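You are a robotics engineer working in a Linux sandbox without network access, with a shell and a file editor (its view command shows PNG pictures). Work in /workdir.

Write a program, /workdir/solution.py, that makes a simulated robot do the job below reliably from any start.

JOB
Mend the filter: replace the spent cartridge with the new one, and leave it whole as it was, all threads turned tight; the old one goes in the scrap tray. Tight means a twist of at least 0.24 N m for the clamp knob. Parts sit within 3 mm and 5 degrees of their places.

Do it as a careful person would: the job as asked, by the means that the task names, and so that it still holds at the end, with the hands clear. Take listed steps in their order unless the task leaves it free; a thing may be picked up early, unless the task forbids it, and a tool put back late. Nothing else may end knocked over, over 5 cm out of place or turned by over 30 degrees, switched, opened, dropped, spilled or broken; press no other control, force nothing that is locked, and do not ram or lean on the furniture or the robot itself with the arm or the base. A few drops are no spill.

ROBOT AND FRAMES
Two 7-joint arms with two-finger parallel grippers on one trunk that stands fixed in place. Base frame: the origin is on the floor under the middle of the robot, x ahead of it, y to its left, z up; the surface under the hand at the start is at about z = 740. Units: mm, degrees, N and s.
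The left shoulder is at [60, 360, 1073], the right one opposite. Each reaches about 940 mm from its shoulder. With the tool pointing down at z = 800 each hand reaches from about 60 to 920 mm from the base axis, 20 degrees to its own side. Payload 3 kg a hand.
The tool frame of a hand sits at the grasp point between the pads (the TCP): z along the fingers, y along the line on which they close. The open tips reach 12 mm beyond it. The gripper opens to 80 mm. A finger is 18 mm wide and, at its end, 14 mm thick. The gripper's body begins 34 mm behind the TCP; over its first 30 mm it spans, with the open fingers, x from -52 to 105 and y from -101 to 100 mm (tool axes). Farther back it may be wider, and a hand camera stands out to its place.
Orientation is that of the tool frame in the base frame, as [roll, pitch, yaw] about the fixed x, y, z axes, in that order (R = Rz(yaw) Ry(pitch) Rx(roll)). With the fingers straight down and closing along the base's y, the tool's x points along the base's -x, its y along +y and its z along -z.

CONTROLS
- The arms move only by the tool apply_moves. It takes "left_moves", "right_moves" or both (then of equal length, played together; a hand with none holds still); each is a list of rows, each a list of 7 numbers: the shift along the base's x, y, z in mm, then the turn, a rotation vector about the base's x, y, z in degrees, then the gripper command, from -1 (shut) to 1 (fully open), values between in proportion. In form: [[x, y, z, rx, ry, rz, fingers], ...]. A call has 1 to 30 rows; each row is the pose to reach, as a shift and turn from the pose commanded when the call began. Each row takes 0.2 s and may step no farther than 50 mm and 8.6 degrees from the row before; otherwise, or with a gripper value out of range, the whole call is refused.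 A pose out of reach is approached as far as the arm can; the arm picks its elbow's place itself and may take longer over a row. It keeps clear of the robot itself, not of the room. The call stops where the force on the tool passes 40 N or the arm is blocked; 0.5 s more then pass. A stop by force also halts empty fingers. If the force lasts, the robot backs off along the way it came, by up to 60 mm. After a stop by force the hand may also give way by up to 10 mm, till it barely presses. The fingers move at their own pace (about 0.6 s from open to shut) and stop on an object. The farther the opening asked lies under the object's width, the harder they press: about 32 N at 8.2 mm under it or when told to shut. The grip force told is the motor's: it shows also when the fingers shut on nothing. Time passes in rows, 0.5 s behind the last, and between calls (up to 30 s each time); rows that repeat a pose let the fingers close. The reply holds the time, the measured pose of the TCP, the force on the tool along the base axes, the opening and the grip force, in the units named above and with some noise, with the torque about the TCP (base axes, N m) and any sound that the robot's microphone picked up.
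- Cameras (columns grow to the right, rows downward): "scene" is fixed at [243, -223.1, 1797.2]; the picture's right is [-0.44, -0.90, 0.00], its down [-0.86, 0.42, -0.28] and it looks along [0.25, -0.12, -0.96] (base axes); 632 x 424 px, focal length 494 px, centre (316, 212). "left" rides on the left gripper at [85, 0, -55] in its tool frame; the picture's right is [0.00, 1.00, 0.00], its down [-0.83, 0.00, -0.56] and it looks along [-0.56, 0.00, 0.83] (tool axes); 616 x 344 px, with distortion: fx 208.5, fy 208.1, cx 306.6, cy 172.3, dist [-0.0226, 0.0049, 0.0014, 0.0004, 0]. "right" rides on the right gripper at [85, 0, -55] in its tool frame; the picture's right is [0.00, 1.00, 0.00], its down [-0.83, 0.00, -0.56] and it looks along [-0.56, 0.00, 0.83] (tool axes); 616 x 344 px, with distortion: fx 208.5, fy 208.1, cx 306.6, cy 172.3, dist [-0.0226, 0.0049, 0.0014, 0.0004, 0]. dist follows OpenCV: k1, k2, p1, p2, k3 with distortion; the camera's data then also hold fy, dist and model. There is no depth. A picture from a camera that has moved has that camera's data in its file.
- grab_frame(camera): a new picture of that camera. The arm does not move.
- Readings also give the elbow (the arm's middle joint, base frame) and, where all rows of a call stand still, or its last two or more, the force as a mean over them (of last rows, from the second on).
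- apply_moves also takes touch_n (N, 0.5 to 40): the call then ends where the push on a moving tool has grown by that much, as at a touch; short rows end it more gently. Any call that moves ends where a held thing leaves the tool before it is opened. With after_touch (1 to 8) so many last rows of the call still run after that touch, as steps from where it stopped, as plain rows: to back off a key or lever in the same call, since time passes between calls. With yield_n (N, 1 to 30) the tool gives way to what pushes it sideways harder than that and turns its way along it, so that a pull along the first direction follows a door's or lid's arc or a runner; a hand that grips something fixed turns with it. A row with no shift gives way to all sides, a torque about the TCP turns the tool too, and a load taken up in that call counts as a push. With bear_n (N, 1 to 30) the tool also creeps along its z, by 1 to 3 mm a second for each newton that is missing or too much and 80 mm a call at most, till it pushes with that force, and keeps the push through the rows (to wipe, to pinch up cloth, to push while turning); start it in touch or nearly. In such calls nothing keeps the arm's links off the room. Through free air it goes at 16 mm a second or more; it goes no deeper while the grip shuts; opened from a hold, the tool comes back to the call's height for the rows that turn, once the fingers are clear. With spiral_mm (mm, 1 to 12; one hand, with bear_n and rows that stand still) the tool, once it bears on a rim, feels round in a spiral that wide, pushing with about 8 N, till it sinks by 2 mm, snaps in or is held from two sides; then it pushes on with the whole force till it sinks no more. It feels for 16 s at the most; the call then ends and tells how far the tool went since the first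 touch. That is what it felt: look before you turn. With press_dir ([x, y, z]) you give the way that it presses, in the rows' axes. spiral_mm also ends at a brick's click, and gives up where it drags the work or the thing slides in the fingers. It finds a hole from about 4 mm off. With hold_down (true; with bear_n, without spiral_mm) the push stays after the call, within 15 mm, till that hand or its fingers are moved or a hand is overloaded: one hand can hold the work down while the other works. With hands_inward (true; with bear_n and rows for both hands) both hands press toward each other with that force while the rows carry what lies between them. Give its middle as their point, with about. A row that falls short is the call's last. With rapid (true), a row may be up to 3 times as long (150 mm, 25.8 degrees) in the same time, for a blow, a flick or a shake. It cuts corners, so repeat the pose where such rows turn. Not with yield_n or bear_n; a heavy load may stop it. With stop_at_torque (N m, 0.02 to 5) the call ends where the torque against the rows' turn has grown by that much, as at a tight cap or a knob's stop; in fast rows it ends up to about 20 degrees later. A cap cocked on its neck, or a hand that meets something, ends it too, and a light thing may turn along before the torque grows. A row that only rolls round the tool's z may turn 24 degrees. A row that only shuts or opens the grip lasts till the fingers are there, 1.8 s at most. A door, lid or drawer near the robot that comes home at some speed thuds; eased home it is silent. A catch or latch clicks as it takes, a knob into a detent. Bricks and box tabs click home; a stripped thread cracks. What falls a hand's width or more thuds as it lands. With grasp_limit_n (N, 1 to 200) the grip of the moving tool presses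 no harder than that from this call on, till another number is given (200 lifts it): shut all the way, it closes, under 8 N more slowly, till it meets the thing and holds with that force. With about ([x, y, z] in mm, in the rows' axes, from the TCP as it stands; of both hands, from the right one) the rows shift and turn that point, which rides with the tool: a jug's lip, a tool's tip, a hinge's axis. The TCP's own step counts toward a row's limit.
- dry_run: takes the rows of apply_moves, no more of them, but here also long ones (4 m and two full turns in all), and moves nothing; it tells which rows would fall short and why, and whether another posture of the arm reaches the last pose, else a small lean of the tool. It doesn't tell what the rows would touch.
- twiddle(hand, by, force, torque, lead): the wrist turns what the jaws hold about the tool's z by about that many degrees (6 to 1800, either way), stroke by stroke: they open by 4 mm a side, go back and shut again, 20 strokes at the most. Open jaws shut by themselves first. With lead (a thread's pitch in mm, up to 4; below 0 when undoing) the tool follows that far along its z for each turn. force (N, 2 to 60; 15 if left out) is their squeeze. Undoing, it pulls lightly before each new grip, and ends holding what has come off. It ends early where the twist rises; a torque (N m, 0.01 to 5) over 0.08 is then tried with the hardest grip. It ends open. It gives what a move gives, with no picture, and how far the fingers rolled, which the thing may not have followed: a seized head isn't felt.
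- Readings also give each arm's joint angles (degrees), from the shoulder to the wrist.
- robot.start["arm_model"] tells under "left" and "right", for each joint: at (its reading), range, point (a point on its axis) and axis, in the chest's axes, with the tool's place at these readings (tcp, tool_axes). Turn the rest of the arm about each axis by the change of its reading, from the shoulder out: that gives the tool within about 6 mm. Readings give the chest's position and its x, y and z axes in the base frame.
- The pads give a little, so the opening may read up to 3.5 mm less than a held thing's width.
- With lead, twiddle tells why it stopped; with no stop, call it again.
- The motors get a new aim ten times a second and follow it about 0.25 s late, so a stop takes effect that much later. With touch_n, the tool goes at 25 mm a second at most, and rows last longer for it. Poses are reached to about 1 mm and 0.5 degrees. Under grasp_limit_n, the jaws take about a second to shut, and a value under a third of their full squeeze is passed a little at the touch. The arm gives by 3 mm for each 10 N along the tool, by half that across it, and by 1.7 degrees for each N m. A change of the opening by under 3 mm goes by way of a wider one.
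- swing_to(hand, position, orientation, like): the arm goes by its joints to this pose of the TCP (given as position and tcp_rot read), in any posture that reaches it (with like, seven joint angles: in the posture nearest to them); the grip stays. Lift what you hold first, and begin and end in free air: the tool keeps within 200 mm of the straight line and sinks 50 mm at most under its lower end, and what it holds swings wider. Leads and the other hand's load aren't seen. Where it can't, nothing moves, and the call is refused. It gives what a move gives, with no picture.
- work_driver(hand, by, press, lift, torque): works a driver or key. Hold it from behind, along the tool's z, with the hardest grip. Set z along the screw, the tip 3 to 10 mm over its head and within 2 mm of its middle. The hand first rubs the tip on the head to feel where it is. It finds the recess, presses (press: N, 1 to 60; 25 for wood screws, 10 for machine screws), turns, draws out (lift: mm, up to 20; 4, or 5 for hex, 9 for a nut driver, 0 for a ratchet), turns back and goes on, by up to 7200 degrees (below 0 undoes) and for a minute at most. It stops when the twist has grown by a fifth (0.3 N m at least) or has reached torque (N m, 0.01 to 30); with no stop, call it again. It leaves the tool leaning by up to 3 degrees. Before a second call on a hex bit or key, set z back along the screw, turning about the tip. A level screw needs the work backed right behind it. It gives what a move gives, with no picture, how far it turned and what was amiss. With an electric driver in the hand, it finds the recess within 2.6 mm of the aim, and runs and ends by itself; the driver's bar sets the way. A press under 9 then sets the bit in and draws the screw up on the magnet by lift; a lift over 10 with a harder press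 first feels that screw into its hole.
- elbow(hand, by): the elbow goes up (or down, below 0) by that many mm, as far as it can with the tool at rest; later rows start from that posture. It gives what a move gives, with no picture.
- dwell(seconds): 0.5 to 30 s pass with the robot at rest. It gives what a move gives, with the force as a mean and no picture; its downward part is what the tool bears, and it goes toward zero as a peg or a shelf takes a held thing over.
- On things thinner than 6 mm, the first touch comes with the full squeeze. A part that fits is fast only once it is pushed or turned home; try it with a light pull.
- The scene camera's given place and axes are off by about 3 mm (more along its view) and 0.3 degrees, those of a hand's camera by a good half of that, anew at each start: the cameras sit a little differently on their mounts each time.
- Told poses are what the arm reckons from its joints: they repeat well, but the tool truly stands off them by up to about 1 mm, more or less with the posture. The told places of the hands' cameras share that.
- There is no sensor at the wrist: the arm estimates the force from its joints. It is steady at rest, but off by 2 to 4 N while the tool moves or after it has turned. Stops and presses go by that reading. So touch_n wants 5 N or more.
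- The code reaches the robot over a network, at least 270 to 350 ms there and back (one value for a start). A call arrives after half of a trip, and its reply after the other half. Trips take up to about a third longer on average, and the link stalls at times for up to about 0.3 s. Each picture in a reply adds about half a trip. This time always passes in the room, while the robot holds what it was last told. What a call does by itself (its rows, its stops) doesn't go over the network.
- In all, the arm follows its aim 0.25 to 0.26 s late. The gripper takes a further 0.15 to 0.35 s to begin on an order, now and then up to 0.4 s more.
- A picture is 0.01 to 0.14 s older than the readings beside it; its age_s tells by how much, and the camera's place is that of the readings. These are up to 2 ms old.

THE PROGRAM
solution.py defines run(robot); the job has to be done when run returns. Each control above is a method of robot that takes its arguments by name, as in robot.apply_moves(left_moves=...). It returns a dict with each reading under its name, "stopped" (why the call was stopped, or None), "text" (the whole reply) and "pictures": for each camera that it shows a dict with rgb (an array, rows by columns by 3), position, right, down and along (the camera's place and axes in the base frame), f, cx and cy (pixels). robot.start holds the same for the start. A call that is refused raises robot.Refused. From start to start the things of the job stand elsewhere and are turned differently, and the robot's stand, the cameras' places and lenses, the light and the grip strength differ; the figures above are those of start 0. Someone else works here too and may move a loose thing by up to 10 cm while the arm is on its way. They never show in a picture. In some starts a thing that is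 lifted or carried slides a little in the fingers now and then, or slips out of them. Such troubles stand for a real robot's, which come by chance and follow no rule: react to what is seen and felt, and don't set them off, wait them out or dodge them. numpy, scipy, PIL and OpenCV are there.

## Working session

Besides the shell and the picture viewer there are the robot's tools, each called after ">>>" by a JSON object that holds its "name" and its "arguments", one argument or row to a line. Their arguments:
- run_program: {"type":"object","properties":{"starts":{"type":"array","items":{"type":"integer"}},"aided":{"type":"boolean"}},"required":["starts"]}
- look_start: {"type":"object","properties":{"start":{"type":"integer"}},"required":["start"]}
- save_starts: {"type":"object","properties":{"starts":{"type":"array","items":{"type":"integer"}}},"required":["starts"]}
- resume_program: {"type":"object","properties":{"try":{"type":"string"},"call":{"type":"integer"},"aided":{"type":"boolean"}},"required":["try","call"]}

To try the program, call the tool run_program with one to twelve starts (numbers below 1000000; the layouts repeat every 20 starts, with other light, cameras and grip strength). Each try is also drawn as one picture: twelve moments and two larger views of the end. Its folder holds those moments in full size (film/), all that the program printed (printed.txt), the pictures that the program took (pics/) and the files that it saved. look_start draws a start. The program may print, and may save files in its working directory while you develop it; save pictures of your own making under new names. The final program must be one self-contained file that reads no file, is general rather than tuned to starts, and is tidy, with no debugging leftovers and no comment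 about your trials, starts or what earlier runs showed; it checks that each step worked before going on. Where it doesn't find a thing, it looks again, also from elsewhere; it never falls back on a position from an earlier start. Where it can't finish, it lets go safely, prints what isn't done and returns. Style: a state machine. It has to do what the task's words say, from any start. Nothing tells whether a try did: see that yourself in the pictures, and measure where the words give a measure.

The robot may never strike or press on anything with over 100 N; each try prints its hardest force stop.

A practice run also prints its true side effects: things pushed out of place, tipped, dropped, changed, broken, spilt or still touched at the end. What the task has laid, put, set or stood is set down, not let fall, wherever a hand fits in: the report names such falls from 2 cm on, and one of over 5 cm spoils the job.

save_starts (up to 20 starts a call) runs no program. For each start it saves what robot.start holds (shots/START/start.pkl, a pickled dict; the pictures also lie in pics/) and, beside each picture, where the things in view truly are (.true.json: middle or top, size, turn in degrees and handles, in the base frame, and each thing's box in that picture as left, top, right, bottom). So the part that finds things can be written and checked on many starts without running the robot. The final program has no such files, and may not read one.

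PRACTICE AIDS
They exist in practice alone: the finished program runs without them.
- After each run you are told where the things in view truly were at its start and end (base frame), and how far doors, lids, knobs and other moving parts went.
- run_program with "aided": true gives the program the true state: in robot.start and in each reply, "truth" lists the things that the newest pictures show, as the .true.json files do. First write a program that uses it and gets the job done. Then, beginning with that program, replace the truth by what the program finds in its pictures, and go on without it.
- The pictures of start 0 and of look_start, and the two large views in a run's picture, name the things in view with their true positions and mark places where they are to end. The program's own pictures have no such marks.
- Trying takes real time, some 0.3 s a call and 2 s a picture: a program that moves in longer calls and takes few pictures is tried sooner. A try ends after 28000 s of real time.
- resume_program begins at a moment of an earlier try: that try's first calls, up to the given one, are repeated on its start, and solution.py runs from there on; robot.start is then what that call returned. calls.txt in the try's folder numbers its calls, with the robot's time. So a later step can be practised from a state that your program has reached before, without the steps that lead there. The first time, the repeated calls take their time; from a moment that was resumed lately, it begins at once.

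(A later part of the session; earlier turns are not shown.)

```bash
cd /workdir && ls && wc -l src/*.py && cat build.sh && cat src/a_head.py src/b_view.py
```

```text
build.sh
pics
runs
shots
solution.py
src
start0
work
   55 src/a_head.py
  274 src/b_view.py
  167 src/c_find.py
  117 src/d_arm.py
  474 src/e_job.py
 1087 total
#!/bin/bash
cd /workdir
if [ "$1" = final ]; then cat src/*.py > solution.py; else cat src/*.py work/debug.py $1 > solution.py; fi
python3 -c "import solution" && date
"""Change the cartridge of the bench water filter.

From the base up, the filter's tie rod carries cartridge, pressure disc, housing
and clamp knob. The right hand takes the stack apart, puts the spent cartridge
in the scrap tray, rebuilds the stack round the new one and tightens the knob.
Units are mm, degrees and N, in the base frame.
"""
from copy import copy
from dataclasses import dataclass
from functools import cached_property
from itertools import chain, product

import cv2
import numpy as np
from scipy import ndimage
from scipy.spatial.transform import Rotation

UP = np.array([0.0, 0.0, 1.0])
BENCH = 740.0


@dataclass(frozen=True)
class Part:
    """A round part, described along its axis from its foot up."""
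    name: str
    drums: tuple    # (radius, from, to) of each of its cylinders
    bore: float     # radius of the countersunk hole at both ends; 0 if the ends differ
    colour: str
    seat: float     # height of its foot over the bench when it is fitted
    grip: float     # height of the TCP over its foot when it is held

    @property
    def radius(self):
        return max(drum[0] for drum in self.drums)

    @property
    def height(self):
        return self.drums[-1][2]


KNOB = Part("clamp knob", ((9.0, 0.0, 8.2), (17.6, 8.2, 19.8), (15.4, 19.8, 22.0)), 0.0, "black", 165.0, 16.0)
HOUSING = Part("housing", ((29.8, 0.0, 124.3), (15.2, 124.3, 135.0)), 0.0, "blue", 30.0, 116.0)
DISC = Part("pressure disc", ((19.85, 0.0, 12.0),), 4.5, "orange", 138.0, 13.5)
SPENT = Part("spent cartridge", ((23.0, 0.0, 100.0),), 7.0, "brown", 38.0, 106.0)
NEW = Part("new cartridge", ((23.0, 0.0, 100.0),), 7.0, "white", 38.0, 105.5)
CLOSED = Part("closed filter", HOUSING.drums + tuple((r, a + 135, b + 135) for r, a, b in KNOB.drums),
              0.0, "blue", HOUSING.seat, 0.0)

ROD_TOP = BENCH + 177.0
KNOB_REST = ROD_TOP - 5.0     # the foot of the knob as it rests on the thread's start
PITCH = 1.25
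TRAY_SIZE = np.array([150.0, 100.0])
TRAY_RIM = BENCH + 35.0
TRAY_FLOOR = BENCH + 4.0


# ---------------------------------------------------------------- geometry

def turn(vector):
    """Rotation matrix of a rotation vector."""
    return Rotation.from_rotvec(vector, degrees=True).as_matrix()


def unit(vector):
    return vector / (np.linalg.norm(vector, axis=-1, keepdims=True) + 1e-12)


def upright(yaw=0.0):
    """Tool axes with the fingers down; at yaw 0 the camera is on the robot's side."""
    return turn(UP * yaw) @ np.diag([-1.0, 1.0, -1.0])


def at(xy, z):
    return np.array([xy[0], xy[1], z], float)


def lattice(*axes):
    """Every combination of the given values, one a row."""
    return np.stack(np.meshgrid(*axes, indexing="ij"), -1).reshape(-1, len(axes))


def spread(reach, step):
    return np.arange(-(reach // step), reach // step + 1) * float(step)


@dataclass
class Pose:
    """Where a part is: the middle of its foot and the way from foot to top."""
    foot: np.ndarray
    axis: np.ndarray

    def point(self, height):
        return self.foot + height * self.axis

    def carried(self, place, axes):
        """This pose, given in the tool's axes, with the tool at the given pose."""
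        return Pose(place + axes @ self.foot, axes @ self.axis)

    @property
    def tilt(self):
        return np.degrees(np.arccos(np.clip(self.axis[2], -1.0, 1.0)))


# ---------------------------------------------------------------- pictures

def camera_axes(picture):
    return np.array([picture["right"], picture["down"], picture["along"]], float)


class View:
    """A picture with its camera; `hand` (place, axes, opening) masks the fingers in it."""

    def __init__(self, picture, hand):
        self.rgb = picture["rgb"].astype(np.float32)
        self.eye = np.array(picture["position"], float)
        self.axes = camera_axes(picture)
        self.focal = np.array([picture["f"], picture.get("fy", picture["f"])])
        self.centre = np.array([picture["cx"], picture["cy"]], float)
        self.dist = np.array(picture.get("dist", np.zeros(5)), float)
        self.hand = hand
        self.clear = np.zeros(self.rgb.shape[:2], np.float32)
        self.clear[3:-5, 3:-3] = 1.0
        self._mask_fingers(*hand)

    def remounted(self, error):
        """The view with its camera moved by error[:3] in the tool's axes, its centre by error[3:] pixels."""
        view = copy(self)
        view.eye, view.centre = self.eye + self.hand[1] @ error[:3], self.centre + error[3:]
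        return view

    def _mask_fingers(self, place, axes, gap):
        tip = list(product((-10, 10), (-0.5, 16), (-12, 13)))
        shank = list(product((-11, 11), (3, 18), (-10,))) + list(product((-13, 13), (6, 42), (-40,)))
        for side, corners in product((-1, 1), (tip, shank)):
            points = (np.array(corners, float) + [0, gap / 2, 0]) * [1, side, 1]
            pixels = self.project(place + points @ axes.T).round().astype(np.int32)
            cv2.fillConvexPoly(self.clear, cv2.convexHull(pixels), 0.0)

    def project(self, points):
        local = (points - self.eye) @ self.axes.T
        depth = np.maximum(local[..., 2], 1.0)
        x, y = np.clip(local[..., 0] / depth, -3, 3), np.clip(local[..., 1] / depth, -3, 3)
        k1, k2, p1, p2, k3 = self.dist
        r2 = np.minimum(x * x + y * y, 4.0)
        gain = 1 + r2 * (k1 + r2 * (k2 + r2 * k3))
        bent = np.stack([x * gain + 2 * p1 * x * y + p2 * (r2 + 2 * x * x),
                         y * gain + 2 * p2 * x * y + p1 * (r2 + 2 * y * y)], -1)
        return bent * self.focal + self.centre

    @staticmethod
    def read(image, pixels):
        """The image's values at pixels of shape (rows, columns, 2); 0 outside it."""
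        pixels = pixels.astype(np.float32)
        return np.concatenate([cv2.remap(image, pixels[i:i + 30000], None, cv2.INTER_LINEAR)
                               for i in range(0, len(pixels), 30000)])

    @cached_property
    def tones(self):
        """Brightness and two colour differences."""
        mix = np.array([[0.33, 0.34, 0.33], [0.7, -0.7, 0.0], [0.5, 0.5, -1.0]], np.float32)
        return cv2.GaussianBlur(self.rgb, (0, 0), 0.7) @ mix.T

    @cached_property
    def level(self):
        """The step in tone, per pixel, that counts as a clear edge at each place."""
        return 1.5 + 0.03 * cv2.GaussianBlur(self.tones[..., 0], (0, 0), 2.0)

    @cached_property
    def slopes(self):
        gx = cv2.Scharr(self.tones, cv2.CV_32F, 1, 0) / 32
        gy = cv2.Scharr(self.tones, cv2.CV_32F, 0, 1) / 32
        products = np.stack([(gx * gx).sum(-1), (gx * gy).sum(-1), (gy * gy).sum(-1)], -1)
        return products / self.level[..., None] ** 2

    @cached_property
    def chroma(self):
        """Logs of red over green, of blue over green, and of green."""
        logs = np.log(cv2.GaussianBlur(self.rgb, (0, 0), 0.9) + 4)
        return np.dstack([logs[..., 0] - logs[..., 1], logs[..., 2] - logs[..., 1], logs[..., 1]])

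    @cached_property
    def wood(self):
        """The chroma of the bench top, the brightest warm surface of any size."""
        red, blue, light = self.chroma[::4, ::4].reshape(-1, 3).T
        merit = np.clip(red - blue, 0, 0.45) * np.exp(light) * (red < 0.35)
        return np.median(np.c_[red, blue, light][merit >= np.percentile(merit, 88)], 0)

    @cached_property
    def colours(self):
        """For each colour's name, an image of how well the pixels show it, from 0 to 1."""
        def ramp(value, none, full):
            return np.clip((value - none) / (full - none), 0, 1).astype(np.float32)

        red, blue, _ = np.moveaxis(self.chroma, -1, 0)
        redder, bluer, lighter = np.moveaxis(self.chroma - self.wood, -1, 0)
        grey = ramp(redder - bluer, -0.08, -0.2) * ramp(blue - red, 0.2, 0.1)
        return {
            "blue": ramp(blue - red, 0.03, 0.15),
            "red": ramp(red, 0.3, 0.45) * ramp(red + 2 * blue, -0.1, 0.15),
            "orange": ramp(redder, 0.15, 0.3) * ramp(red + 2 * blue, 0.1, -0.2),
            "brown": ramp(redder, 0.1, 0.2) * ramp(red + 2 * blue, 0.2, -0.1) * ramp(lighter, -0.3, -0.6),
            "white": grey * ramp(lighter, -1.0, -0.6),
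            "black": grey * ramp(lighter, -0.45, -0.8),
            "wood": (1 - ramp(redder - bluer, -0.13, -0.23)) * ramp(abs(redder - 0.03), 0.2, 0.12)
            * ramp(bluer, -0.45, -0.3) * ramp(lighter, -1.3, -1.0),
        }

    def edge_support(self, pixels, normals):
        """From 0 to 1: how clearly an edge runs across each normal."""
        xx, xy, yy = np.moveaxis(self.read(self.slopes, pixels), -1, 0)
        nx, ny = normals[..., 0], normals[..., 1]
        across = xx * nx * nx + 2 * xy * nx * ny + yy * ny * ny
        strength = np.maximum(across - 4 * (xx + yy - across), 0)
        return strength / (strength + 1)

    def nearest_edges(self, pixels, normals, reach):
        """Way along each normal to the edge near it, in pixels, and that edge's weight."""
        steps = spread(reach + 0.75, 0.25)
        profile = self.read(self.tones, pixels[:, None] + steps[:, None] * normals[:, None])
        slope = ndimage.gaussian_filter1d(profile, 2.0, axis=1, order=1, mode="nearest")
        slope = 4 * np.linalg.norm(slope, axis=-1) / (self.read(self.level, pixels[:, None]) + 1e-3)
        before, here, after = slope[:, :-2], slope[:, 1:-1], slope[:, 2:]
        peaks = (here > before) & (here >= after)
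        merit = peaks * here / (here + 2) * np.exp(-(steps[1:-1] / reach) ** 2)
        best = np.arange(len(pixels)), merit.argmax(1)
        bend = np.minimum(before[best] - 2 * here[best] + after[best], -1e-6)
        way = steps[1:-1][best[1]] + 0.125 * np.clip((before[best] - after[best]) / bend, -1, 1)
        support = self.edge_support((pixels + way[:, None] * normals)[None], normals)[0]
        return way, support * peaks[best]


def crossing(part, starts, ways):
    """For lines in the part's own axes: where each enters and leaves each drum."""
    a = (ways[:, :2] ** 2).sum(1) + 1e-9
    b = (starts[:, :2] * ways[:, :2]).sum(1)
    rise = np.where(np.abs(ways[:, 2]) < 1e-6, 1e-6, ways[:, 2])
    for radius, low, high in part.drums:
        root = np.sqrt(np.maximum(b * b - a * ((starts[:, :2] ** 2).sum(1) - (radius - 0.1) ** 2), 0))
        ends = np.sort([(low + 0.1 - starts[:, 2]) / rise, (high - 0.1 - starts[:, 2]) / rise], 0)
        yield np.maximum((-b - root) / a, ends[0]), np.minimum((-b + root) / a, ends[1])


def part_axes(pose, eye):
    """Rows: toward the eye, sideways, and along the part."""
    side = unit(np.cross(pose.axis, eye - pose.foot + 1e-6))
    return np.array([np.cross(side, pose.axis), side, pose.axis])


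def hides(part, pose, eye, points):
    """Which of the points lie behind the part, seen from the eye."""
    frame = part_axes(pose, eye)
    lines = (points - pose.foot) @ frame.T, unit(eye - points) @ frame.T
    return np.any([leave > np.maximum(enter, 0) for enter, leave in crossing(part, *lines)], 0)


def outline(part, pose, eye):
    """Points on the part's rims and flanks, the edges' directions there, and which can be seen."""
    frame = part_axes(pose, eye)
    distance, _, eye_height = frame @ (eye - pose.foot)
    points, runs, shown = [], [], []

    def arc(radius, height, start, end, count, visible):
        angle = start + (end - start) * (np.arange(count) + 0.5) / count
        points.append(np.c_[radius * np.cos(angle), radius * np.sin(angle), np.full(count, height)])
        runs.append(np.c_[-np.sin(angle), np.cos(angle), np.zeros(count)])
        shown.append(np.full(count, visible))

    for radius, low, high in part.drums:
        half = np.arccos(min(radius / distance, 1.0))
        for height, facing in ((low, eye_height < low), (high, eye_height > high)):
            crisp = not facing or part in (NEW, SPENT)
            arc(radius, height, -half, half, int(radius * 0.8), half > 0.2 and crisp)
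            arc(radius, height, half, 2 * np.pi - half, int(radius * 1.4), facing)
        heights = np.arange(low + 2, high, 5.0)
        for angle in (-half, half):
            points.append(np.outer(heights, UP) + [radius * np.cos(angle), radius * np.sin(angle), 0])
            runs.append(np.tile(UP, (len(heights), 1)))
            shown.append(np.full(len(heights), half > 0.5))
    sunk = 0.2 * part.bore
    height = part.height - sunk if eye_height > part.height / 2 else sunk
    arc(part.bore, height, 0, 2 * np.pi, 14, False)
    points, shown = pose.foot + np.concatenate(points) @ frame, np.concatenate(shown)
    shown &= ~hides(part, pose, eye, points)
    shown[-14:] = part.bore > 0 and abs(eye_height - part.height / 2) > part.height / 2 + 0.5 * distance
    return points, np.concatenate(runs) @ frame, shown


def trace(view, part, pose, others=()):
    """The part's outline in a view: points, pixels, normals, and which of them are in plain sight."""
    points, runs, shown = outline(part, pose, view.eye)
    pixels = view.project(points)
    normals = unit(view.project(points + 0.1 * runs) - pixels)[:, ::-1] * [1, -1]
    shown &= view.read(view.clear, pixels[None])[0] > 0.99
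    for other, other_pose in others:
        shown &= ~hides(other, other_pose, view.eye, points)
    return points, pixels, normals, shown


def fit_edges(model, guess, doubt, reaches=(3.0, 2.0, 1.5, 1.5)):
    """Adjust numbers till outlines lie on edges; returns them with the share of outline matched.

    model(numbers) lists (view, part, pose, others in front); doubt is the guess's spread.
    """
    guess = np.array(guess, float)
    numbers, prior, share = guess.copy(), np.diag(1 / np.square(doubt)), 0.0
    for reach in reaches:
        nudged = [model(numbers + 0.01 * step) for step in np.eye(len(numbers))]
        slopes, ways, weights = [], [], []
        for i, (view, part, pose, others) in enumerate(model(numbers)):
            _, pixels, normals, shown = trace(view, part, pose, others)
            if shown.sum() < 8:
                continue
            moved = [v.project(outline(q, p, v.eye)[0]) for v, q, p, _ in (n[i] for n in nudged)]
            slopes.append(((np.array(moved) - pixels) * normals).sum(-1).T[shown] / 0.01)
            way, weight = view.nearest_edges(pixels[shown], normals[shown], reach)
            ways.append(way)
            weights.append(weight)
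        if not ways:
            return numbers, 0.0
        slopes, ways, weights = map(np.concatenate, (slopes, ways, weights))
        change = np.zeros(len(numbers))
        for scale in (reach, reach / 2, reach / 4, reach / 4):
            trust = 2 * weights / (1 + ((ways - slopes @ change) / scale) ** 2) ** 2
            change = np.linalg.solve((slopes.T * trust) @ slopes + prior,
                                     (slopes.T * trust) @ ways + prior @ (guess - numbers))
        numbers += change
        share = np.mean(weights * np.exp(-((ways - slopes @ change) / 1.2) ** 2))
    return numbers, share
```

```bash
cd /workdir && cat src/c_find.py
```

```text
# ---------------------------------------------------------------- finding things

def likeness(view, part, pose, shifts, others=()):
    """From 0 to 1, for each shift of the pose: how well outline and colour agree with the view."""
    angle = np.arange(10) * np.pi / 5
    if abs(pose.axis[2]) > 0.7:
        top = pose.point(part.height * (pose.axis[2] > 0))
        lit = top + 0.7 * part.radius * np.c_[np.cos(angle), np.sin(angle), 0 * angle]
    else:
        lit = pose.point(np.linspace(0.4, 0.85, 10)[:, None] * part.height) + 0.6 * part.radius * UP
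    spots = np.r_[lit, pose.point(np.linspace(0.1, 0.7, 10)[:, None] * part.height)]
    pixels = view.project(spots + shifts[:, None])
    seen = view.read(view.clear, pixels)
    shade = view.read(view.colours[part.colour], pixels) * seen
    if shade.sum(1).max() < 3:
        return np.zeros(len(shifts))
    for other, other_pose in others:
        seen *= ~hides(other, other_pose, view.eye, spots)
    colour = ((shade * seen).reshape(-1, 2, 10).sum(2) / np.maximum(seen.reshape(-1, 2, 10).sum(2), 4)).max(1)
    points, _, normals, shown = trace(view, part, pose, others)
    if colour.max() < 0.35 or shown.sum() < 16:
        return np.zeros(len(shifts))
    support = view.edge_support(view.project(points[shown] + shifts[:, None]), normals[shown])
    return support.sum(1) / (shown.sum() + 4) * np.clip((colour - 0.2) / 0.4, 0, 1)


def resting_poses(part, fallen):
    """The ways in which the part can rest with its middle over the origin."""
    poses = [Pose(np.zeros(3), UP)]
    if fallen:
        for heading in np.radians(np.arange(0, 180 if part.bore else 360, 6 if part.height > 50 else 15)):
            axis = np.array([np.cos(heading), np.sin(heading), 0.0])
            poses.append(Pose(UP * part.radius - axis * part.height / 2, axis))
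    return poses


def refine(view, part, pose, others=(), doubt=(4.0, 4.0, 0.01)):
    """The pose fitted to the view's edges, and its likeness; `doubt` is that about its x, y and z."""
    middle = pose.point(part.height / 2)

    def posed(numbers):
        axis = turn(UP * numbers[3]) @ pose.axis
        return Pose(middle + numbers[:3] - axis * part.height / 2, axis)

    numbers, _ = fit_edges(lambda n: [(view, part, posed(n), others)], np.zeros(4), (*doubt, 6))
    return posed(numbers), likeness(view, part, posed(numbers), np.zeros((1, 3)), others)[0]


def locate(view, part, around, reach, floor=BENCH, fallen=False, others=()):
    """The likeliest pose of a part that rests on `floor` within reach of a place, and its likeness."""
    count = int(np.clip(14 * view.focal[0] / np.linalg.norm(view.eye - at(around, floor + part.height)), 6, 20))
    fine = ((np.arange(count) + 0.5) / count - 0.5) * 20
    shifts, found = lattice(fine, fine, [0.0]), []
    tiles = lattice(spread(reach + 10, 20), spread(reach + 10, 20), [0.0])
    tiles = at(around, floor) + tiles[np.linalg.norm(tiles, axis=1) < reach + 15]
    for rest in resting_poses(part, fallen):
        marks = rest.point(np.array([[0.3], [0.6], [1.0]]) * part.height)
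        probes = (marks[:, None] + lattice(spread(14, 7), spread(14, 7), [0.0])).reshape(-1, 3)
        hopeful = view.read(view.colours[part.colour], view.project(tiles[:, None] + probes)).mean(1) > 0.12
        for tile in tiles[hopeful]:
            scores = likeness(view, part, Pose(tile + rest.foot, rest.axis), shifts, others)
            found.append((Pose(tile + rest.foot + shifts[scores.argmax()], rest.axis), scores.max()))
    found = [refine(view, part, pose, others) for pose, score in sorted(found, key=lambda f: -f[1])[:5] if score > 0.1]
    return max(found, key=lambda f: f[1], default=(None, 0.0))


def locate_held(view, part, gripped, first_view):
    """The pose of a held part in the tool's axes, or None; in the first view it was as gripped.

    The pads centre it, so it can only have slid along them or swung between them.
    """
    pivot, long = min(part.grip, part.height - 4), part.height > 50
    doubt = (0.5, 3, 2, 0.3, 0.3) if long else (0.2, 3, 0.4, 0.3, 0.2)

    def in_tool(numbers):
        axis = turn([numbers[4], numbers[2], 0.0]) @ gripped.axis
        return Pose(gripped.point(pivot) + [numbers[0], numbers[3], numbers[1]] - pivot * axis, axis)

    def fitted(seen, guess):
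        return fit_edges(lambda n: [(seen, part, in_tool(n).carried(*seen.hand[:2]), ())], guess, doubt)

    before, _ = fitted(first_view, np.zeros(5))
    _, pixels, normals, shown = trace(view, part, in_tool(before).carried(*view.hand[:2]))
    (then, clear), (now, still) = (seen.nearest_edges(pixels[shown], normals[shown], 2.0) for seen in (first_view, view))
    if np.sum(clear * (still > 0.5) * (abs(now - then) < 0.7)) > 0.7 * clear.sum():
        return gripped
    slides, found = lattice(spread(12, 1), [0.0], np.arange(-6.0, 17.0)), []
    for swing in spread(24, 1.5 if long else 4):
        points, _, normals, shown = trace(view, part, in_tool(before + [0, 0, swing, 0, 0]).carried(*view.hand[:2]))
        pixels = view.project(points[shown] + (slides @ view.hand[1].T)[:, None])
        oddness = np.sqrt(np.abs(slides[:, 0]) + np.maximum(-slides[:, 2], 0) + abs(swing) / 3)
        scores = view.edge_support(pixels, normals[shown]).mean(1) - (0.05 if long else 0.15) * oddness
        found.append((scores.max(), [*slides[scores.argmax(), ::2], swing, 0, 0]))
    after, share = fitted(view, before + max(found)[1])
    return in_tool(after - before) if share > 0.25 else None


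def plan_view(view, cells, height, others):
    """Pixels of a grid of places at one height, and which of them the view shows."""
    points = np.dstack([cells, np.full(cells.shape[:2], height)])
    pixels = view.project(points)
    seen = view.read(view.clear, pixels) > 0.99
    for part, pose in others:
        for nudge in np.array([[3, 3, 0], [3, -3, 0], [-3, 0, 0]]):
            seen &= ~hides(part, Pose(pose.foot + nudge, pose.axis), view.eye, points.reshape(-1, 3)).reshape(seen.shape)
    return pixels, seen


def grid(around, reach, step):
    xs, ys = around[0] + spread(reach[0], step), around[1] + spread(reach[1], step)
    return lattice(xs, ys).reshape(len(xs), len(ys), 2)


def in_rectangle(places, heading, size):
    return (np.abs(places @ turn(UP * heading)[:2, :2]) <= size / 2).all(-1)


def locate_tray(views, around, reach, others, known=None):
    """Middle and heading of the red tray, or None; a known pose stands unless another fits clearly better."""
    cells = grid(around, (reach + 90, reach + 90), 3)
    votes, counts = np.zeros((2, *cells.shape[:2]), np.float32)
    for view in views:
        pixels, seen = plan_view(view, cells, TRAY_RIM - 5, others)
        votes += seen * (2 * view.read(view.colours["red"], pixels) - 1)
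        counts += seen
    votes /= np.maximum(counts, 1)
    best, tray = 0.4, None
    if known and votes[in_rectangle(cells - known[0], known[1], TRAY_SIZE)].mean() > 0.25:
        best, tray = votes[in_rectangle(cells - known[0], known[1], TRAY_SIZE)].mean() + 0.15, known
    for heading in range(0, 180, 5):
        shape = in_rectangle(grid((0, 0), (93, 93), 3), heading, TRAY_SIZE).astype(np.float32)
        cover = cv2.filter2D(votes, -1, shape / shape.sum(), borderType=cv2.BORDER_CONSTANT)
        if cover.max() > best:
            best, tray = cover.max(), (cells[cover > cover.max() - 0.01].mean(0), heading)
    return tray


class BenchMap:
    """Where the bench is bare, and how high the things on the rest of it may be."""
    STEP = 4.0

    def __init__(self, views, rod, tray, others):
        self.cells = grid(rod, (360, 520), self.STEP)
        votes, counts = np.zeros((2, *self.cells.shape[:2]))
        for view in views:
            pixels, seen = plan_view(view, self.cells, BENCH, others)
            smooth = view.slopes[..., 0] + view.slopes[..., 2] < 2.0
            votes += seen * view.read(view.colours["wood"] * smooth, pixels)
            counts += seen
        patches, _ = ndimage.label(ndimage.binary_opening(votes > 0.5 * counts, iterations=2))
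        near = np.linalg.norm(self.cells - rod, axis=-1) < 180
        bare = patches == 1 + np.bincount(patches[near], minlength=2)[1:].argmax()
        self.room = ndimage.distance_transform_edt(bare) * self.STEP
        front = np.median(bare.argmax(0)[near.any(0)])
        floor = (np.arange(len(bare)) < front)[:, None] & ~bare & (np.cumsum(bare.any(0)) > 0)
        low = (np.linalg.norm(self.cells - rod, axis=-1) < 90) | in_rectangle(self.cells - tray[0], tray[1], TRAY_SIZE + 40)
        for part, pose in others:
            low |= np.linalg.norm(self.cells - pose.foot[:2], axis=-1) < part.radius + 12
        inside = ndimage.distance_transform_edt(~(bare | floor | low)) * self.STEP
        tops = BENCH + 35 + 4 * np.maximum(inside - 20, 0)
        keep = ~(bare | floor | low) & (inside < 100)
        keep[1::2] = keep[:, 1::2] = False
        base = rod + lattice(spread(60, 10), spread(60, 10))
        base = base[np.linalg.norm(base - rod, axis=1) < 68]
        self.posts = np.r_[np.c_[self.cells[keep], tops[keep]], np.c_[base, np.full(len(base), BENCH + HOUSING.seat)]]
```

```bash
cd /workdir && cat src/d_arm.py
```

```text
# ---------------------------------------------------------------- the arm

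class Dropped(Exception):
    """The held part has left the fingers."""


class Stuck(Exception):
    """The job cannot go on."""


class Arm:
    """One arm, moved to absolute poses; `aim` is the pose last commanded."""

    def __init__(self, robot, side):
        self.robot, self.side, self.reply = robot, side, robot.start
        self.shoulder = np.array([60.0, 360.0 if side == "left" else -360.0])
        self.lose_aim()
        self.opening, self.squeeze = 80.0, 200
        self.load = None
        self.mount_error = np.zeros(5)
        camera = robot.start["pictures"][side]
        self.mount = self.axes.T @ (camera["position"] - self.place), camera_axes(camera) @ self.axes

    def reading(self, name):
        return np.array(self.reply[f"{self.side}_{name}"], float)

    @property
    def place(self):
        return self.reading("position")

    @property
    def axes(self):
        return Rotation.from_euler("xyz", self.reading("tcp_rot"), degrees=True).as_matrix()

    @property
    def gap(self):
        return float(self.reading("finger_gap"))

    @property
    def wrist(self):
        return self.reading("joint angles")[6]

    def bearing(self, place):
        return np.degrees(np.arctan2(*(place[:2] - self.shoulder)[::-1]))

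    def lose_aim(self):
        """After a stop the aim is known only roughly; the readings of the next free moves refine it."""
        self.aim, self.aim_axes, self.fixes = self.place, self.axes, np.zeros(3)

    def call(self, control, **arguments):
        self.reply = getattr(self.robot, control)(**arguments)
        if self.load and self.gap < 2 * self.load.radius - 7:
            self.lose_aim()
            raise Dropped
        return self.reply["stopped"]

    def play(self, rows, **options):
        moves = [[*map(float, row), self.opening / 40 - 1] for row in rows]
        return self.call("apply_moves", **{f"{self.side}_moves": moves}, **options)

    def shift(self, way, spin=np.zeros(3), step=45.0, swing=8.3, **options):
        """Shift and turn the tool along a straight line; True unless something stopped it."""
        count = max(np.linalg.norm(way) / step, np.linalg.norm(spin) / swing, 0.1)
        if options:
            shares = np.linspace(0, 1, int(np.ceil(count)) + 1)
        else:
            shares = (1 - np.cos(np.linspace(0, np.pi, int(np.ceil(count * np.pi / 2)) + 1))) / 2
        for first in range(0, len(shares) - 1, 30):
            rows = np.outer(shares[first + 1:first + 31] - shares[first], np.r_[way, spin])
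            stopped = self.play(rows, **options)
            if stopped and "row's line" in stopped and not np.any(spin):
                self.aim = self.aim + unit(way) * (unit(way) @ (self.place - self.aim))
                self.fixes[way != 0] = 0
            elif stopped:
                self.lose_aim()
            if stopped:
                return False
            self.aim, self.aim_axes = self.aim + rows[-1, :3], turn(rows[-1, 3:]) @ self.aim_axes
        return True

    def move(self, place, axes=None, step=45.0):
        """Go to a pose through free air, rolling whichever way keeps the wrist within its range."""
        axes = self.aim_axes if axes is None else axes
        spin = Rotation.from_matrix(axes @ self.aim_axes.T).as_rotvec(degrees=True)
        wrist = self.wrist - spin[2] + self.bearing(place) - self.bearing(self.aim)
        if abs(spin[2]) > 60 and not -195 < wrist < 125:
            spin -= 360 * unit(spin)
        if max(np.linalg.norm(place - self.aim), np.linalg.norm(spin)) < 0.1:
            return True
        if not self.shift(place - self.aim, spin, step):
            return False
        self.fixes = np.minimum(self.fixes + 1, 8)
        lag = Rotation.from_matrix(self.axes @ self.aim_axes.T).as_rotvec(degrees=True)
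        self.aim, self.aim_axes = self.aim + (self.place - self.aim) / self.fixes, turn(lag / self.fixes[0]) @ self.aim_axes
        return True

    def feel(self, rise, step=2.0, force=6.0):
        """Go up or down by `rise`; True if the tool met something on the way."""
        return not self.shift(UP * rise, step=step, touch_n=force)

    def roll(self, angle, rise=0.0, **options):
        """Turn the upright tool anticlockwise, seen from above."""
        return self.shift(UP * rise, UP * angle, swing=23.0, grasp_limit_n=self.squeeze, **options)

    def fingers(self, opening, squeeze=200):
        self.opening, self.squeeze = min(opening, 80.0), squeeze
        self.play(np.zeros((1, 6)), grasp_limit_n=squeeze)

    def look(self):
        return self.view(self.robot.grab_frame(camera=self.side))

    def view(self, reply):
        picture = reply["pictures"][self.side]
        axes = camera_axes(picture).T @ self.mount[1]
        return View(picture, (picture["position"] - axes @ self.mount[0], axes, self.gap)).remounted(self.mount_error)
```

```bash
cd /workdir && cat src/e_job.py
```

```text
# ---------------------------------------------------------------- the job

PLAN = ((KNOB, "bench"), (HOUSING, "bench"), (DISC, "bench"), (SPENT, "tray"),
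        (NEW, "rod"), (DISC, "rod"), (HOUSING, "rod"), (KNOB, "rod"))
CLEAR_HEIGHT = BENCH + 205.0
STROKE = 252.0


class Job:
    """The state machine: each state is a method that returns the next one."""

    def __init__(self, robot):
        self.arm, self.idle_arm = Arm(robot, "right"), Arm(robot, "left")
        self.plan = list(PLAN)
        self.stack = [SPENT, DISC, HOUSING, KNOB]
        self.poses = {}         # of the parts that stand free
        self.yaws = {}          # of the hand as it set each part down
        self.in_hand = None     # pose of the held part in the tool's axes
        self.as_gripped = None  # that pose as the part was lifted, with a view of it
        self.rod = self.tray = self.bench = self.spot = None
        self.threaded = True
        self.setbacks = {}

    # ---- what is known

    @property
    def part(self):
        return self.plan[0][0]

    @property
    def goal(self):
        return self.plan[0][1]

    def seated(self, part):
        return Pose(at(self.rod, BENCH + part.seat), UP)

    def others(self, part=None):
        """Every part but the given one, with its pose."""
        known = {**{fitted: self.seated(fitted) for fitted in self.stack}, **self.poses}
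        if self.arm.load:
            known[self.arm.load] = self.held_pose()
        return [(other, pose) for other, pose in known.items() if other != part]

    def held_pose(self):
        return self.in_hand.carried(self.arm.place, self.arm.axes)

    def setback(self, what, limit=4):
        """Count a step that did not work, and give up when it keeps failing."""
        print(what)
        self.setbacks[what] = self.setbacks.get(what, 0) + 1
        if self.setbacks[what] > limit:
            raise Stuck(what)

    # ---- room for the hand

    def obstacles(self, part):
        """Rows of x, y and top height for all that the hand must miss as it handles the part."""
        circle = np.array([[np.cos(a), np.sin(a), 0.0] for a in np.arange(12) * np.pi / 6])
        tray = lattice(np.linspace(-0.5, 0.5, 13), np.linspace(-0.5, 0.5, 9)) * TRAY_SIZE
        tray = self.tray[0] + tray[(np.abs(tray) > TRAY_SIZE / 2 - 1).any(1)] @ turn(UP * self.tray[1])[:2, :2].T
        posts = [self.bench.posts, at(self.rod, ROD_TOP) + 5 * circle, np.c_[tray, np.full(len(tray), TRAY_RIM)]]
        for other, pose in self.others(part):
            for share in (0, 0.5, 1):
                bulge = UP * other.radius * np.sin(np.radians(pose.tilt))
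                posts.append(pose.point(share * other.height) + bulge + other.radius * circle)
        return np.concatenate(posts)

    def best_yaw(self, part, place, posts, liked=0.0):
        """The yaw at which an upright hand has most room at a place, and that room."""
        posts = posts[np.linalg.norm(posts[:, :2] - place[:2], axis=1) < 190] - place
        boxes = (((-10, 10), part.radius + 26, -12.0), ((-13, 13), part.radius + 50, 10.0), ((-52, 105), 101, 34.0))
        choices = []
        for yaw in liked + spread(270, 15):
            if not -90 < yaw - self.arm.bearing(place) < 160:
                continue
            x, y, depth = (posts @ upright(yaw)).T
            room = 25.0
            for (back, front), width, underside in boxes:
                beside = np.hypot(np.maximum(np.maximum(back - x, x - front), 0), np.maximum(abs(y) - width, 0))
                room = np.min(np.maximum(beside, 2.5 * (underside + depth)), initial=room)
            choices.append((room - 0.06 * abs(yaw - liked), yaw, room))
        return max(choices)[1:]

    def free_spot(self, part):
        """A bare place on the bench where the hand can set the part down and fetch it again."""
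        posts = np.r_[self.obstacles(part), at(self.tray[0], TRAY_FLOOR + SPENT.height)
                      + lattice(spread(30, 15), spread(30, 15), [0.0])]
        cells, room = self.bench.cells[::3, ::3].reshape(-1, 2), self.bench.room[::3, ::3].ravel()
        reach = np.linalg.norm(cells - self.arm.shoulder, axis=1)
        fit = (room > part.radius + 12) & (reach > 330) & (reach < 760)
        cells, room, reach = cells[fit], room[fit], reach[fit]
        room = np.minimum(room, np.linalg.norm(cells[:, None] - posts[len(self.bench.posts):, :2], axis=-1).min(1))
        merit = (np.minimum(room, 75) - 0.15 * np.linalg.norm(cells - self.rod, axis=1)
                 - 0.5 * np.maximum(420 - reach, 0) - 0.5 * np.maximum(reach - 700, 0))
        best = (-np.inf, None)
        for i in np.argsort(-merit):
            if merit[i] + 4 * 25 <= best[0]:
                break
            _, hand_room = self.best_yaw(part, at(cells[i], BENCH + part.grip), posts)
            if hand_room > 5 and room[i] > part.radius + 12 and merit[i] + 4 * hand_room > best[0]:
                best = (merit[i] + 4 * hand_room, cells[i])
        if best[1] is None:
            raise Stuck(f"there is no free place for the {part.name}")
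        return best[1]

    # ---- moving and looking

    def go(self, place, axes=None):
        while not self.arm.move(place, axes):
            self.setback("the arm was stopped in free air", limit=2)
            self.arm.shift(UP * 20)

    def travel(self, xy, yaw=0.0, height=0.0):
        """Rise till hand and load are clear of everything, then cross to over a place."""
        clear = CLEAR_HEIGHT + max(12.0, self.in_hand.foot[2] if self.arm.load else 0.0)
        if self.arm.aim[2] < clear - 5:
            self.go(at(self.arm.aim, clear))
        self.go(at(xy, max(clear, height)), upright(yaw))

    def wide_views(self, around):
        """Pictures from high over several places near one."""
        for offset in ((-115, 160), (-115, -110), (-20, 30), (-170, 30), (-100, 280)):
            self.travel(np.maximum(around + offset, (310, -550)), height=BENCH + 390)
            yield self.arm.look()

    def spot_part(self, view, part, around, reach, fallen=False):
        """Look for a free part in a view and note its pose; True if it is there."""
        floor = TRAY_FLOOR if in_rectangle(around[:2] - self.tray[0], self.tray[1], TRAY_SIZE) else BENCH
        pose, score = locate(view, part, around, reach, floor, fallen, self.others(part))
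        if score > (0.5 if reach > 30 else 0.35):
            self.poses[part] = pose
            return True
        return False

    def follow_tray(self, view):
        """Note where the tray now is, looking from elsewhere if need be; True if it has moved."""
        before = self.tray[0]
        for view in chain([view], self.wide_views(self.rod)):
            tray = locate_tray([view], before, 150, self.others(), self.tray)
            if tray:
                self.tray = tray
                return np.linalg.norm(tray[0] - before) > 12
        raise Stuck("the scrap tray is not to be seen")

    def follow_parts(self, view):
        """Find again the free parts that the view shows to be gone from their places."""
        for part, pose in list(self.poses.items()):
            in_sight = trace(view, part, pose, self.others(part))[3].sum() / outline(part, pose, view.eye)[2].sum()
            middle = pose.point(part.height / 2)
            if in_sight > 0.8 and not self.spot_part(view, part, middle, 0, pose.tilt > 45):
                self.search(part, middle, [view])

    def search(self, part, around, views=()):
        self.poses.pop(part, None)
        for view in chain(views, self.wide_views(self.rod)):
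            if self.spot_part(view, part, around, 130) or self.spot_part(view, part, around, 400, fallen=True):
                return
        raise Stuck(f"the {part.name} is not to be seen")

    def measure_hold(self):
        """Look how the held part sits in the fingers now; returns the view."""
        view = self.arm.look()
        self.in_hand = locate_held(view, self.part, *self.as_gripped) or self.in_hand
        return view

    def bring_foot(self, place, yaw):
        """Move the held part's foot to a place, with the part upright."""
        axes = upright(yaw)
        axes = Rotation.align_vectors([UP], [axes @ self.in_hand.axis])[0].as_matrix() @ axes
        self.go(place - axes @ self.in_hand.foot, axes)

    def let_go(self):
        part, self.arm.load = self.arm.load, None
        self.arm.fingers(2 * part.radius + 20)

    # ---- states

    def find_filter(self):
        """Park the left arm and find the filter."""
        views = [arm.view(arm.reply) for arm in (self.arm, self.idle_arm)]
        self.idle_arm.move(at(self.idle_arm.aim, BENCH + 470))
        if not self.idle_arm.move(at((340, 470), BENCH + 470)):
            raise Stuck("the left arm cannot be parked")
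        middle = self.arm.shoulder + (480, 100)
        for view in chain(views, self.wide_views(middle)):
            pose, score = locate(view, CLOSED, middle, 350, BENCH + CLOSED.seat)
            if score > 0.58:
                self.rod = pose.foot[:2]
                return self.survey
        raise Stuck("the filter is not to be seen")

    def survey(self):
        """Find the new cartridge and the tray, and map the bench."""
        views = []
        for view in self.wide_views(self.rod):
            views.append(view)
            pose, score = locate(view, CLOSED, self.rod, 30, BENCH + CLOSED.seat)
            if score > 0.5:
                self.rod = pose.foot[:2]
            self.tray = locate_tray(views, self.rod, 350, self.others())
            if self.tray and len(views) > 1:
                pose, score = max((locate(v, NEW, self.rod, 400, others=self.others()) for v in views[-2:]),
                                  key=lambda found: found[1])
                if score > 0.55:
                    self.poses[NEW] = pose
                    self.bench = BenchMap(views, self.rod, self.tray, self.others())
                    return self.calibrate
        raise Stuck("the new cartridge or the scrap tray is not to be seen")

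    def calibrate(self):
        """Look at the filter from all round, for the rod's axis and the camera's true seat."""
        views = []
        for yaw, height in ((0, 260), (150, 215), (40, 215), (-80, 215)):
            self.go(at(self.rod, BENCH + height))
            self.arm.roll(self.arm.wrist + yaw)
            views.append(self.arm.look())
            pose, score = locate(views[-1], CLOSED, self.rod, 10, BENCH + CLOSED.seat)
            if score < 0.35:
                self.setback("the filter is not clear in the picture", limit=2)
                return self.calibrate
            views[-1].seen_at = pose.foot[:2]
        rows = np.concatenate([np.c_[np.eye(2), -view.hand[1][:2, :2]] for view in views])
        rough = np.linalg.lstsq(rows, np.concatenate([view.seen_at for view in views]), rcond=None)[0]

        def model(numbers):
            axis = turn([*numbers[7:], 0.0]) @ UP
            pose = Pose(at(numbers, ROD_TOP) - axis * (ROD_TOP - BENCH - CLOSED.seat), axis)
            return [(view.remounted(numbers[2:7]), CLOSED, pose, ()) for view in views]

        numbers, share = fit_edges(model, [*rough, 0, 0, 0, 0, 0], (3, 3, 2, 2, 1.5, 0.7, 0.7, 0.15, 0.15),
                                   (4.0, 3.0, 2.0, 2.0, 1.5, 1.5))
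        if share < 0.35:
            self.setback("the filter is not clear in the picture", limit=2)
            return self.calibrate
        self.rod, self.arm.mount_error = numbers[:2], numbers[2:7]
        return self.take

    def take(self):
        """Close the fingers on the next part, wherever it is."""
        part = self.part
        self.arm.opening = min(2 * part.radius + 20, 80.0)
        if part in self.stack:
            place = self.seated(part).point(part.grip)
            self.travel(place)
            self.go(at(place, max(place[2] + 20, ROD_TOP - 10)))
        else:
            place = self.approach(part)
            if place is None:
                return self.take
        if self.arm.feel(place[2] - self.arm.aim[2], step=4.0, force=7.0) and self.arm.place[2] > place[2] + 2:
            self.setback(f"the fingers met something on the way to the {part.name}")
            return self.take
        self.arm.fingers(0)
        if abs(self.arm.gap + 0.8 - 2 * part.radius) > 3:
            self.arm.fingers(2 * part.radius + 20)
            self.setback(f"the fingers missed the {part.name}")
            return self.take
        self.in_hand = Pose(UP * (part.grip + self.arm.place[2] - place[2]), -UP)
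        return self.unscrew if part == KNOB and self.threaded else self.lift

    def approach(self, part):
        """Bring the open fingers just over a free part; returns where to grip, or None if it has moved."""
        place = self.poses[part].point(part.grip)
        yaw, _ = self.best_yaw(part, place, self.obstacles(part), self.yaws.get(part, 0.0))
        self.travel(place, yaw)
        for hover in (45.0, 20.0):
            view = self.arm.look()
            if not self.spot_part(view, part, place, 0):
                self.search(part, place, [view])
            if hover > 30:
                self.follow_parts(view)
            place = self.poses[part].point(part.grip)
            if (np.linalg.norm((place - self.arm.aim)[:2]) > 15
                    or self.best_yaw(part, place, self.obstacles(part), yaw)[0] != yaw):
                self.setback(f"things near the {part.name} have moved", limit=6)
                return None
            self.go(at(place, max(place[2], self.poses[part].point(part.height)[2]) + hover))
        return place

    def unscrew(self):
        """Undo the knob stroke by stroke till a light pull lifts it."""
        for _ in range(14):
            self.arm.fingers(2 * KNOB.radius + 11)
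            self.arm.roll(self.arm.wrist - 88)
            self.arm.fingers(0)
            height = self.arm.aim[2] + PITCH * STROKE / 360
            self.arm.roll(STROKE, PITCH * STROKE / 360)
            if not self.arm.feel(4.0, step=1.5):
                self.threaded = False
                return self.lift
            self.go(at(self.rod, height))
        raise Stuck("the clamp knob does not come off")

    def lift(self):
        """Take the gripped part straight up, clear of the rod."""
        part = self.arm.load = self.part
        self.as_gripped = self.in_hand, self.arm.look()
        self.poses.pop(part, None)
        if part in self.stack:
            self.stack.remove(part)
            if not self.arm.move(self.arm.aim + UP * (CLEAR_HEIGHT - self.held_pose().foot[2]), step=20.0):
                raise Stuck(f"the {part.name} does not come off the rod")
        return {"rod": self.fit, "bench": self.put_on_bench, "tray": self.put_in_tray}[self.goal]

    def put_on_bench(self):
        """Carry the held part to a free place."""
        part = self.part
        spot = self.free_spot(part)
        place = at(spot, BENCH + part.grip)
        yaw, room = self.best_yaw(part, place, self.obstacles(part))
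        self.travel(spot, yaw)
        view = self.measure_hold()
        self.follow_parts(view)
        self.tray = locate_tray([view], self.tray[0], 120, self.others(), self.tray) or self.tray
        new_yaw, new_room = self.best_yaw(part, place, self.obstacles(part), yaw)
        if new_room < min(room, 15) - 3:
            self.setback("the chosen place is no longer free")
            return self.put_on_bench
        self.spot = at(spot, BENCH), new_yaw
        return self.set_down

    def put_in_tray(self):
        """Carry the held part over the middle of the tray."""
        for _ in range(4):
            yaw, _ = self.best_yaw(self.part, at(self.tray[0], TRAY_FLOOR + self.part.grip), self.obstacles(self.part))
            self.travel(self.tray[0], yaw)
            view = self.measure_hold()
            self.follow_parts(view)
            if not self.follow_tray(view):
                break
        self.spot = at(self.tray[0], TRAY_FLOOR), yaw
        return self.set_down

    def set_down(self):
        """Lower the held part till it stands, let go and see that it is there."""
        part, (spot, yaw) = self.part, self.spot
        self.travel(spot, yaw)
        self.bring_foot(spot + UP * 15, yaw)
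        self.arm.feel(-20.0)
        if abs(self.held_pose().foot[2] - spot[2]) > 4:
            self.measure_hold()
        if self.held_pose().foot[2] > spot[2] + 4:
            self.setback(f"the {part.name} did not come down to its place")
            return self.lift
        self.let_go()
        self.go(self.arm.aim + UP * 70)
        self.yaws[part] = yaw
        if not self.spot_part(self.arm.look(), part, spot, 10):
            self.search(part, spot)
        return self.next_step

    def fit(self):
        """Lower the held part over the rod onto its seat."""
        part = self.part
        rest = KNOB_REST if part == KNOB else BENCH + part.seat
        self.travel(self.rod)
        height = ROD_TOP + 6
        for attempt in range(6):
            self.measure_hold()
            self.bring_foot(at(self.rod, height), 0.0)
            for stop, step, force in ((ROD_TOP - 4, 1.5, 6.0), (rest + 12, 4.0, 9.0), (rest - 4, 2.0, 7.0)):
                if height > stop + 2 and self.arm.feel(stop - height, step, force):
                    break
                height = min(height, stop)
            if self.held_pose().foot[2] > rest + 1.8 and attempt % 2:
                self.arm.play(np.zeros((3, 6)), bear_n=6, spiral_mm=4)
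                self.arm.lose_aim()
                self.arm.feel(rest - 4 - self.held_pose().foot[2], 3.0, force=8.0)
            if self.held_pose().foot[2] < rest + 1.8:
                return self.start_thread if part == KNOB else self.check_seat
            print(f"the {part.name} caught on its way down")
            self.arm.shift(UP * 5)
            height = self.held_pose().foot[2]
        raise Stuck(f"the {part.name} does not go onto the rod")

    def seat_error(self, part):
        """Look from over the rod how far the part stands over its seat; infinity if it isn't seen near there."""
        self.travel(self.rod)
        seat = self.seated(part)
        pose, score = refine(self.arm.look(), part, seat, doubt=(0.2, 0.2, 3.0))
        return abs(pose.foot[2] - seat.foot[2]) if score > 0.4 else np.inf

    def check_seat(self):
        """Let go of the fitted part and see that it sits in its place."""
        part = self.part
        self.let_go()
        self.stack.append(part)
        if self.seat_error(part) > 3:
            self.setback(f"the {part.name} is not on its seat", limit=2)
            return self.take
        return self.next_step

    def stroke_on(self, press=0.0):
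        """One clockwise stroke on the knob with a light grip; False if it met resistance."""
        self.arm.fingers(2 * KNOB.radius + 11)
        self.arm.roll(self.arm.wrist + STROKE - 88)
        self.arm.fingers(0, squeeze=14)
        return self.arm.roll(-STROKE, -PITCH * STROKE / 360 - press, stop_at_torque=0.6)

    def start_thread(self):
        """Turn the knob that rests on the rod till a light pull no longer lifts it."""
        self.let_go()
        self.stack.append(KNOB)
        for _ in range(3):
            self.go(at(self.rod, KNOB_REST + KNOB.grip), upright())
            self.stroke_on(press=0.8) and self.stroke_on()
            height = self.arm.aim[2]
            self.arm.fingers(0)
            self.threaded = self.arm.feel(4.0, step=1.5)
            self.go(at(self.rod, height))
            if self.threaded:
                return self.run_down
            self.arm.fingers(2 * KNOB.radius + 11)
        raise Stuck("the clamp knob does not take the thread")

    def run_down(self):
        """Spin the knob down to just over the housing."""
        while self.arm.aim[2] > self.seated(KNOB).point(KNOB.grip)[2] and self.stroke_on():
            pass
        return self.tighten

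    def tighten(self):
        """Turn the knob till the twist is well over what is asked, and see that it is home."""
        self.arm.fingers(2 * KNOB.radius + 11)
        self.arm.roll(self.arm.wrist + 60)
        self.go(self.seated(KNOB).point(KNOB.grip))
        stopped = self.arm.call("twiddle", hand=self.arm.side, by=720, force=30, torque=0.4, lead=PITCH)
        self.arm.lose_aim()
        if "torque" not in (stopped or ""):
            self.setback("the clamp knob is not tight yet")
            return self.tighten
        self.arm.opening = 60.0
        if self.seat_error(KNOB) > 1.5:
            raise Stuck("the clamp knob is not home")
        return self.next_step

    def next_step(self):
        self.plan.pop(0)
        return self.take if self.plan else self.finish

    def finish(self):
        self.travel(self.rod + (-60, 0), height=BENCH + 350)
        print("done")

    def recover(self):
        part, self.arm.load = self.arm.load, None
        around = self.held_pose().foot
        self.setback(f"the {part.name} slipped out of the fingers")
        self.arm.fingers(80)
        self.travel(around)
        view = self.arm.look()
        if np.linalg.norm(around[:2] - self.rod) < 15 and refine(view, part, self.seated(part), doubt=(0.2, 0.2, 3.0))[1] > 0.4:
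            self.stack.append(part)
            return self.take
        self.search(part, around, [view])
        if self.poses[part].tilt > 45:
            raise Stuck(f"the {part.name} lies on its side")
        return self.take

    def run(self):
        state = self.find_filter
        while state:
            try:
                state = state()
            except Dropped:
                state = self.recover
            except Stuck as reason:
                print("not done:", reason)
                state = None


def run(robot):
    Job(robot).run()
```

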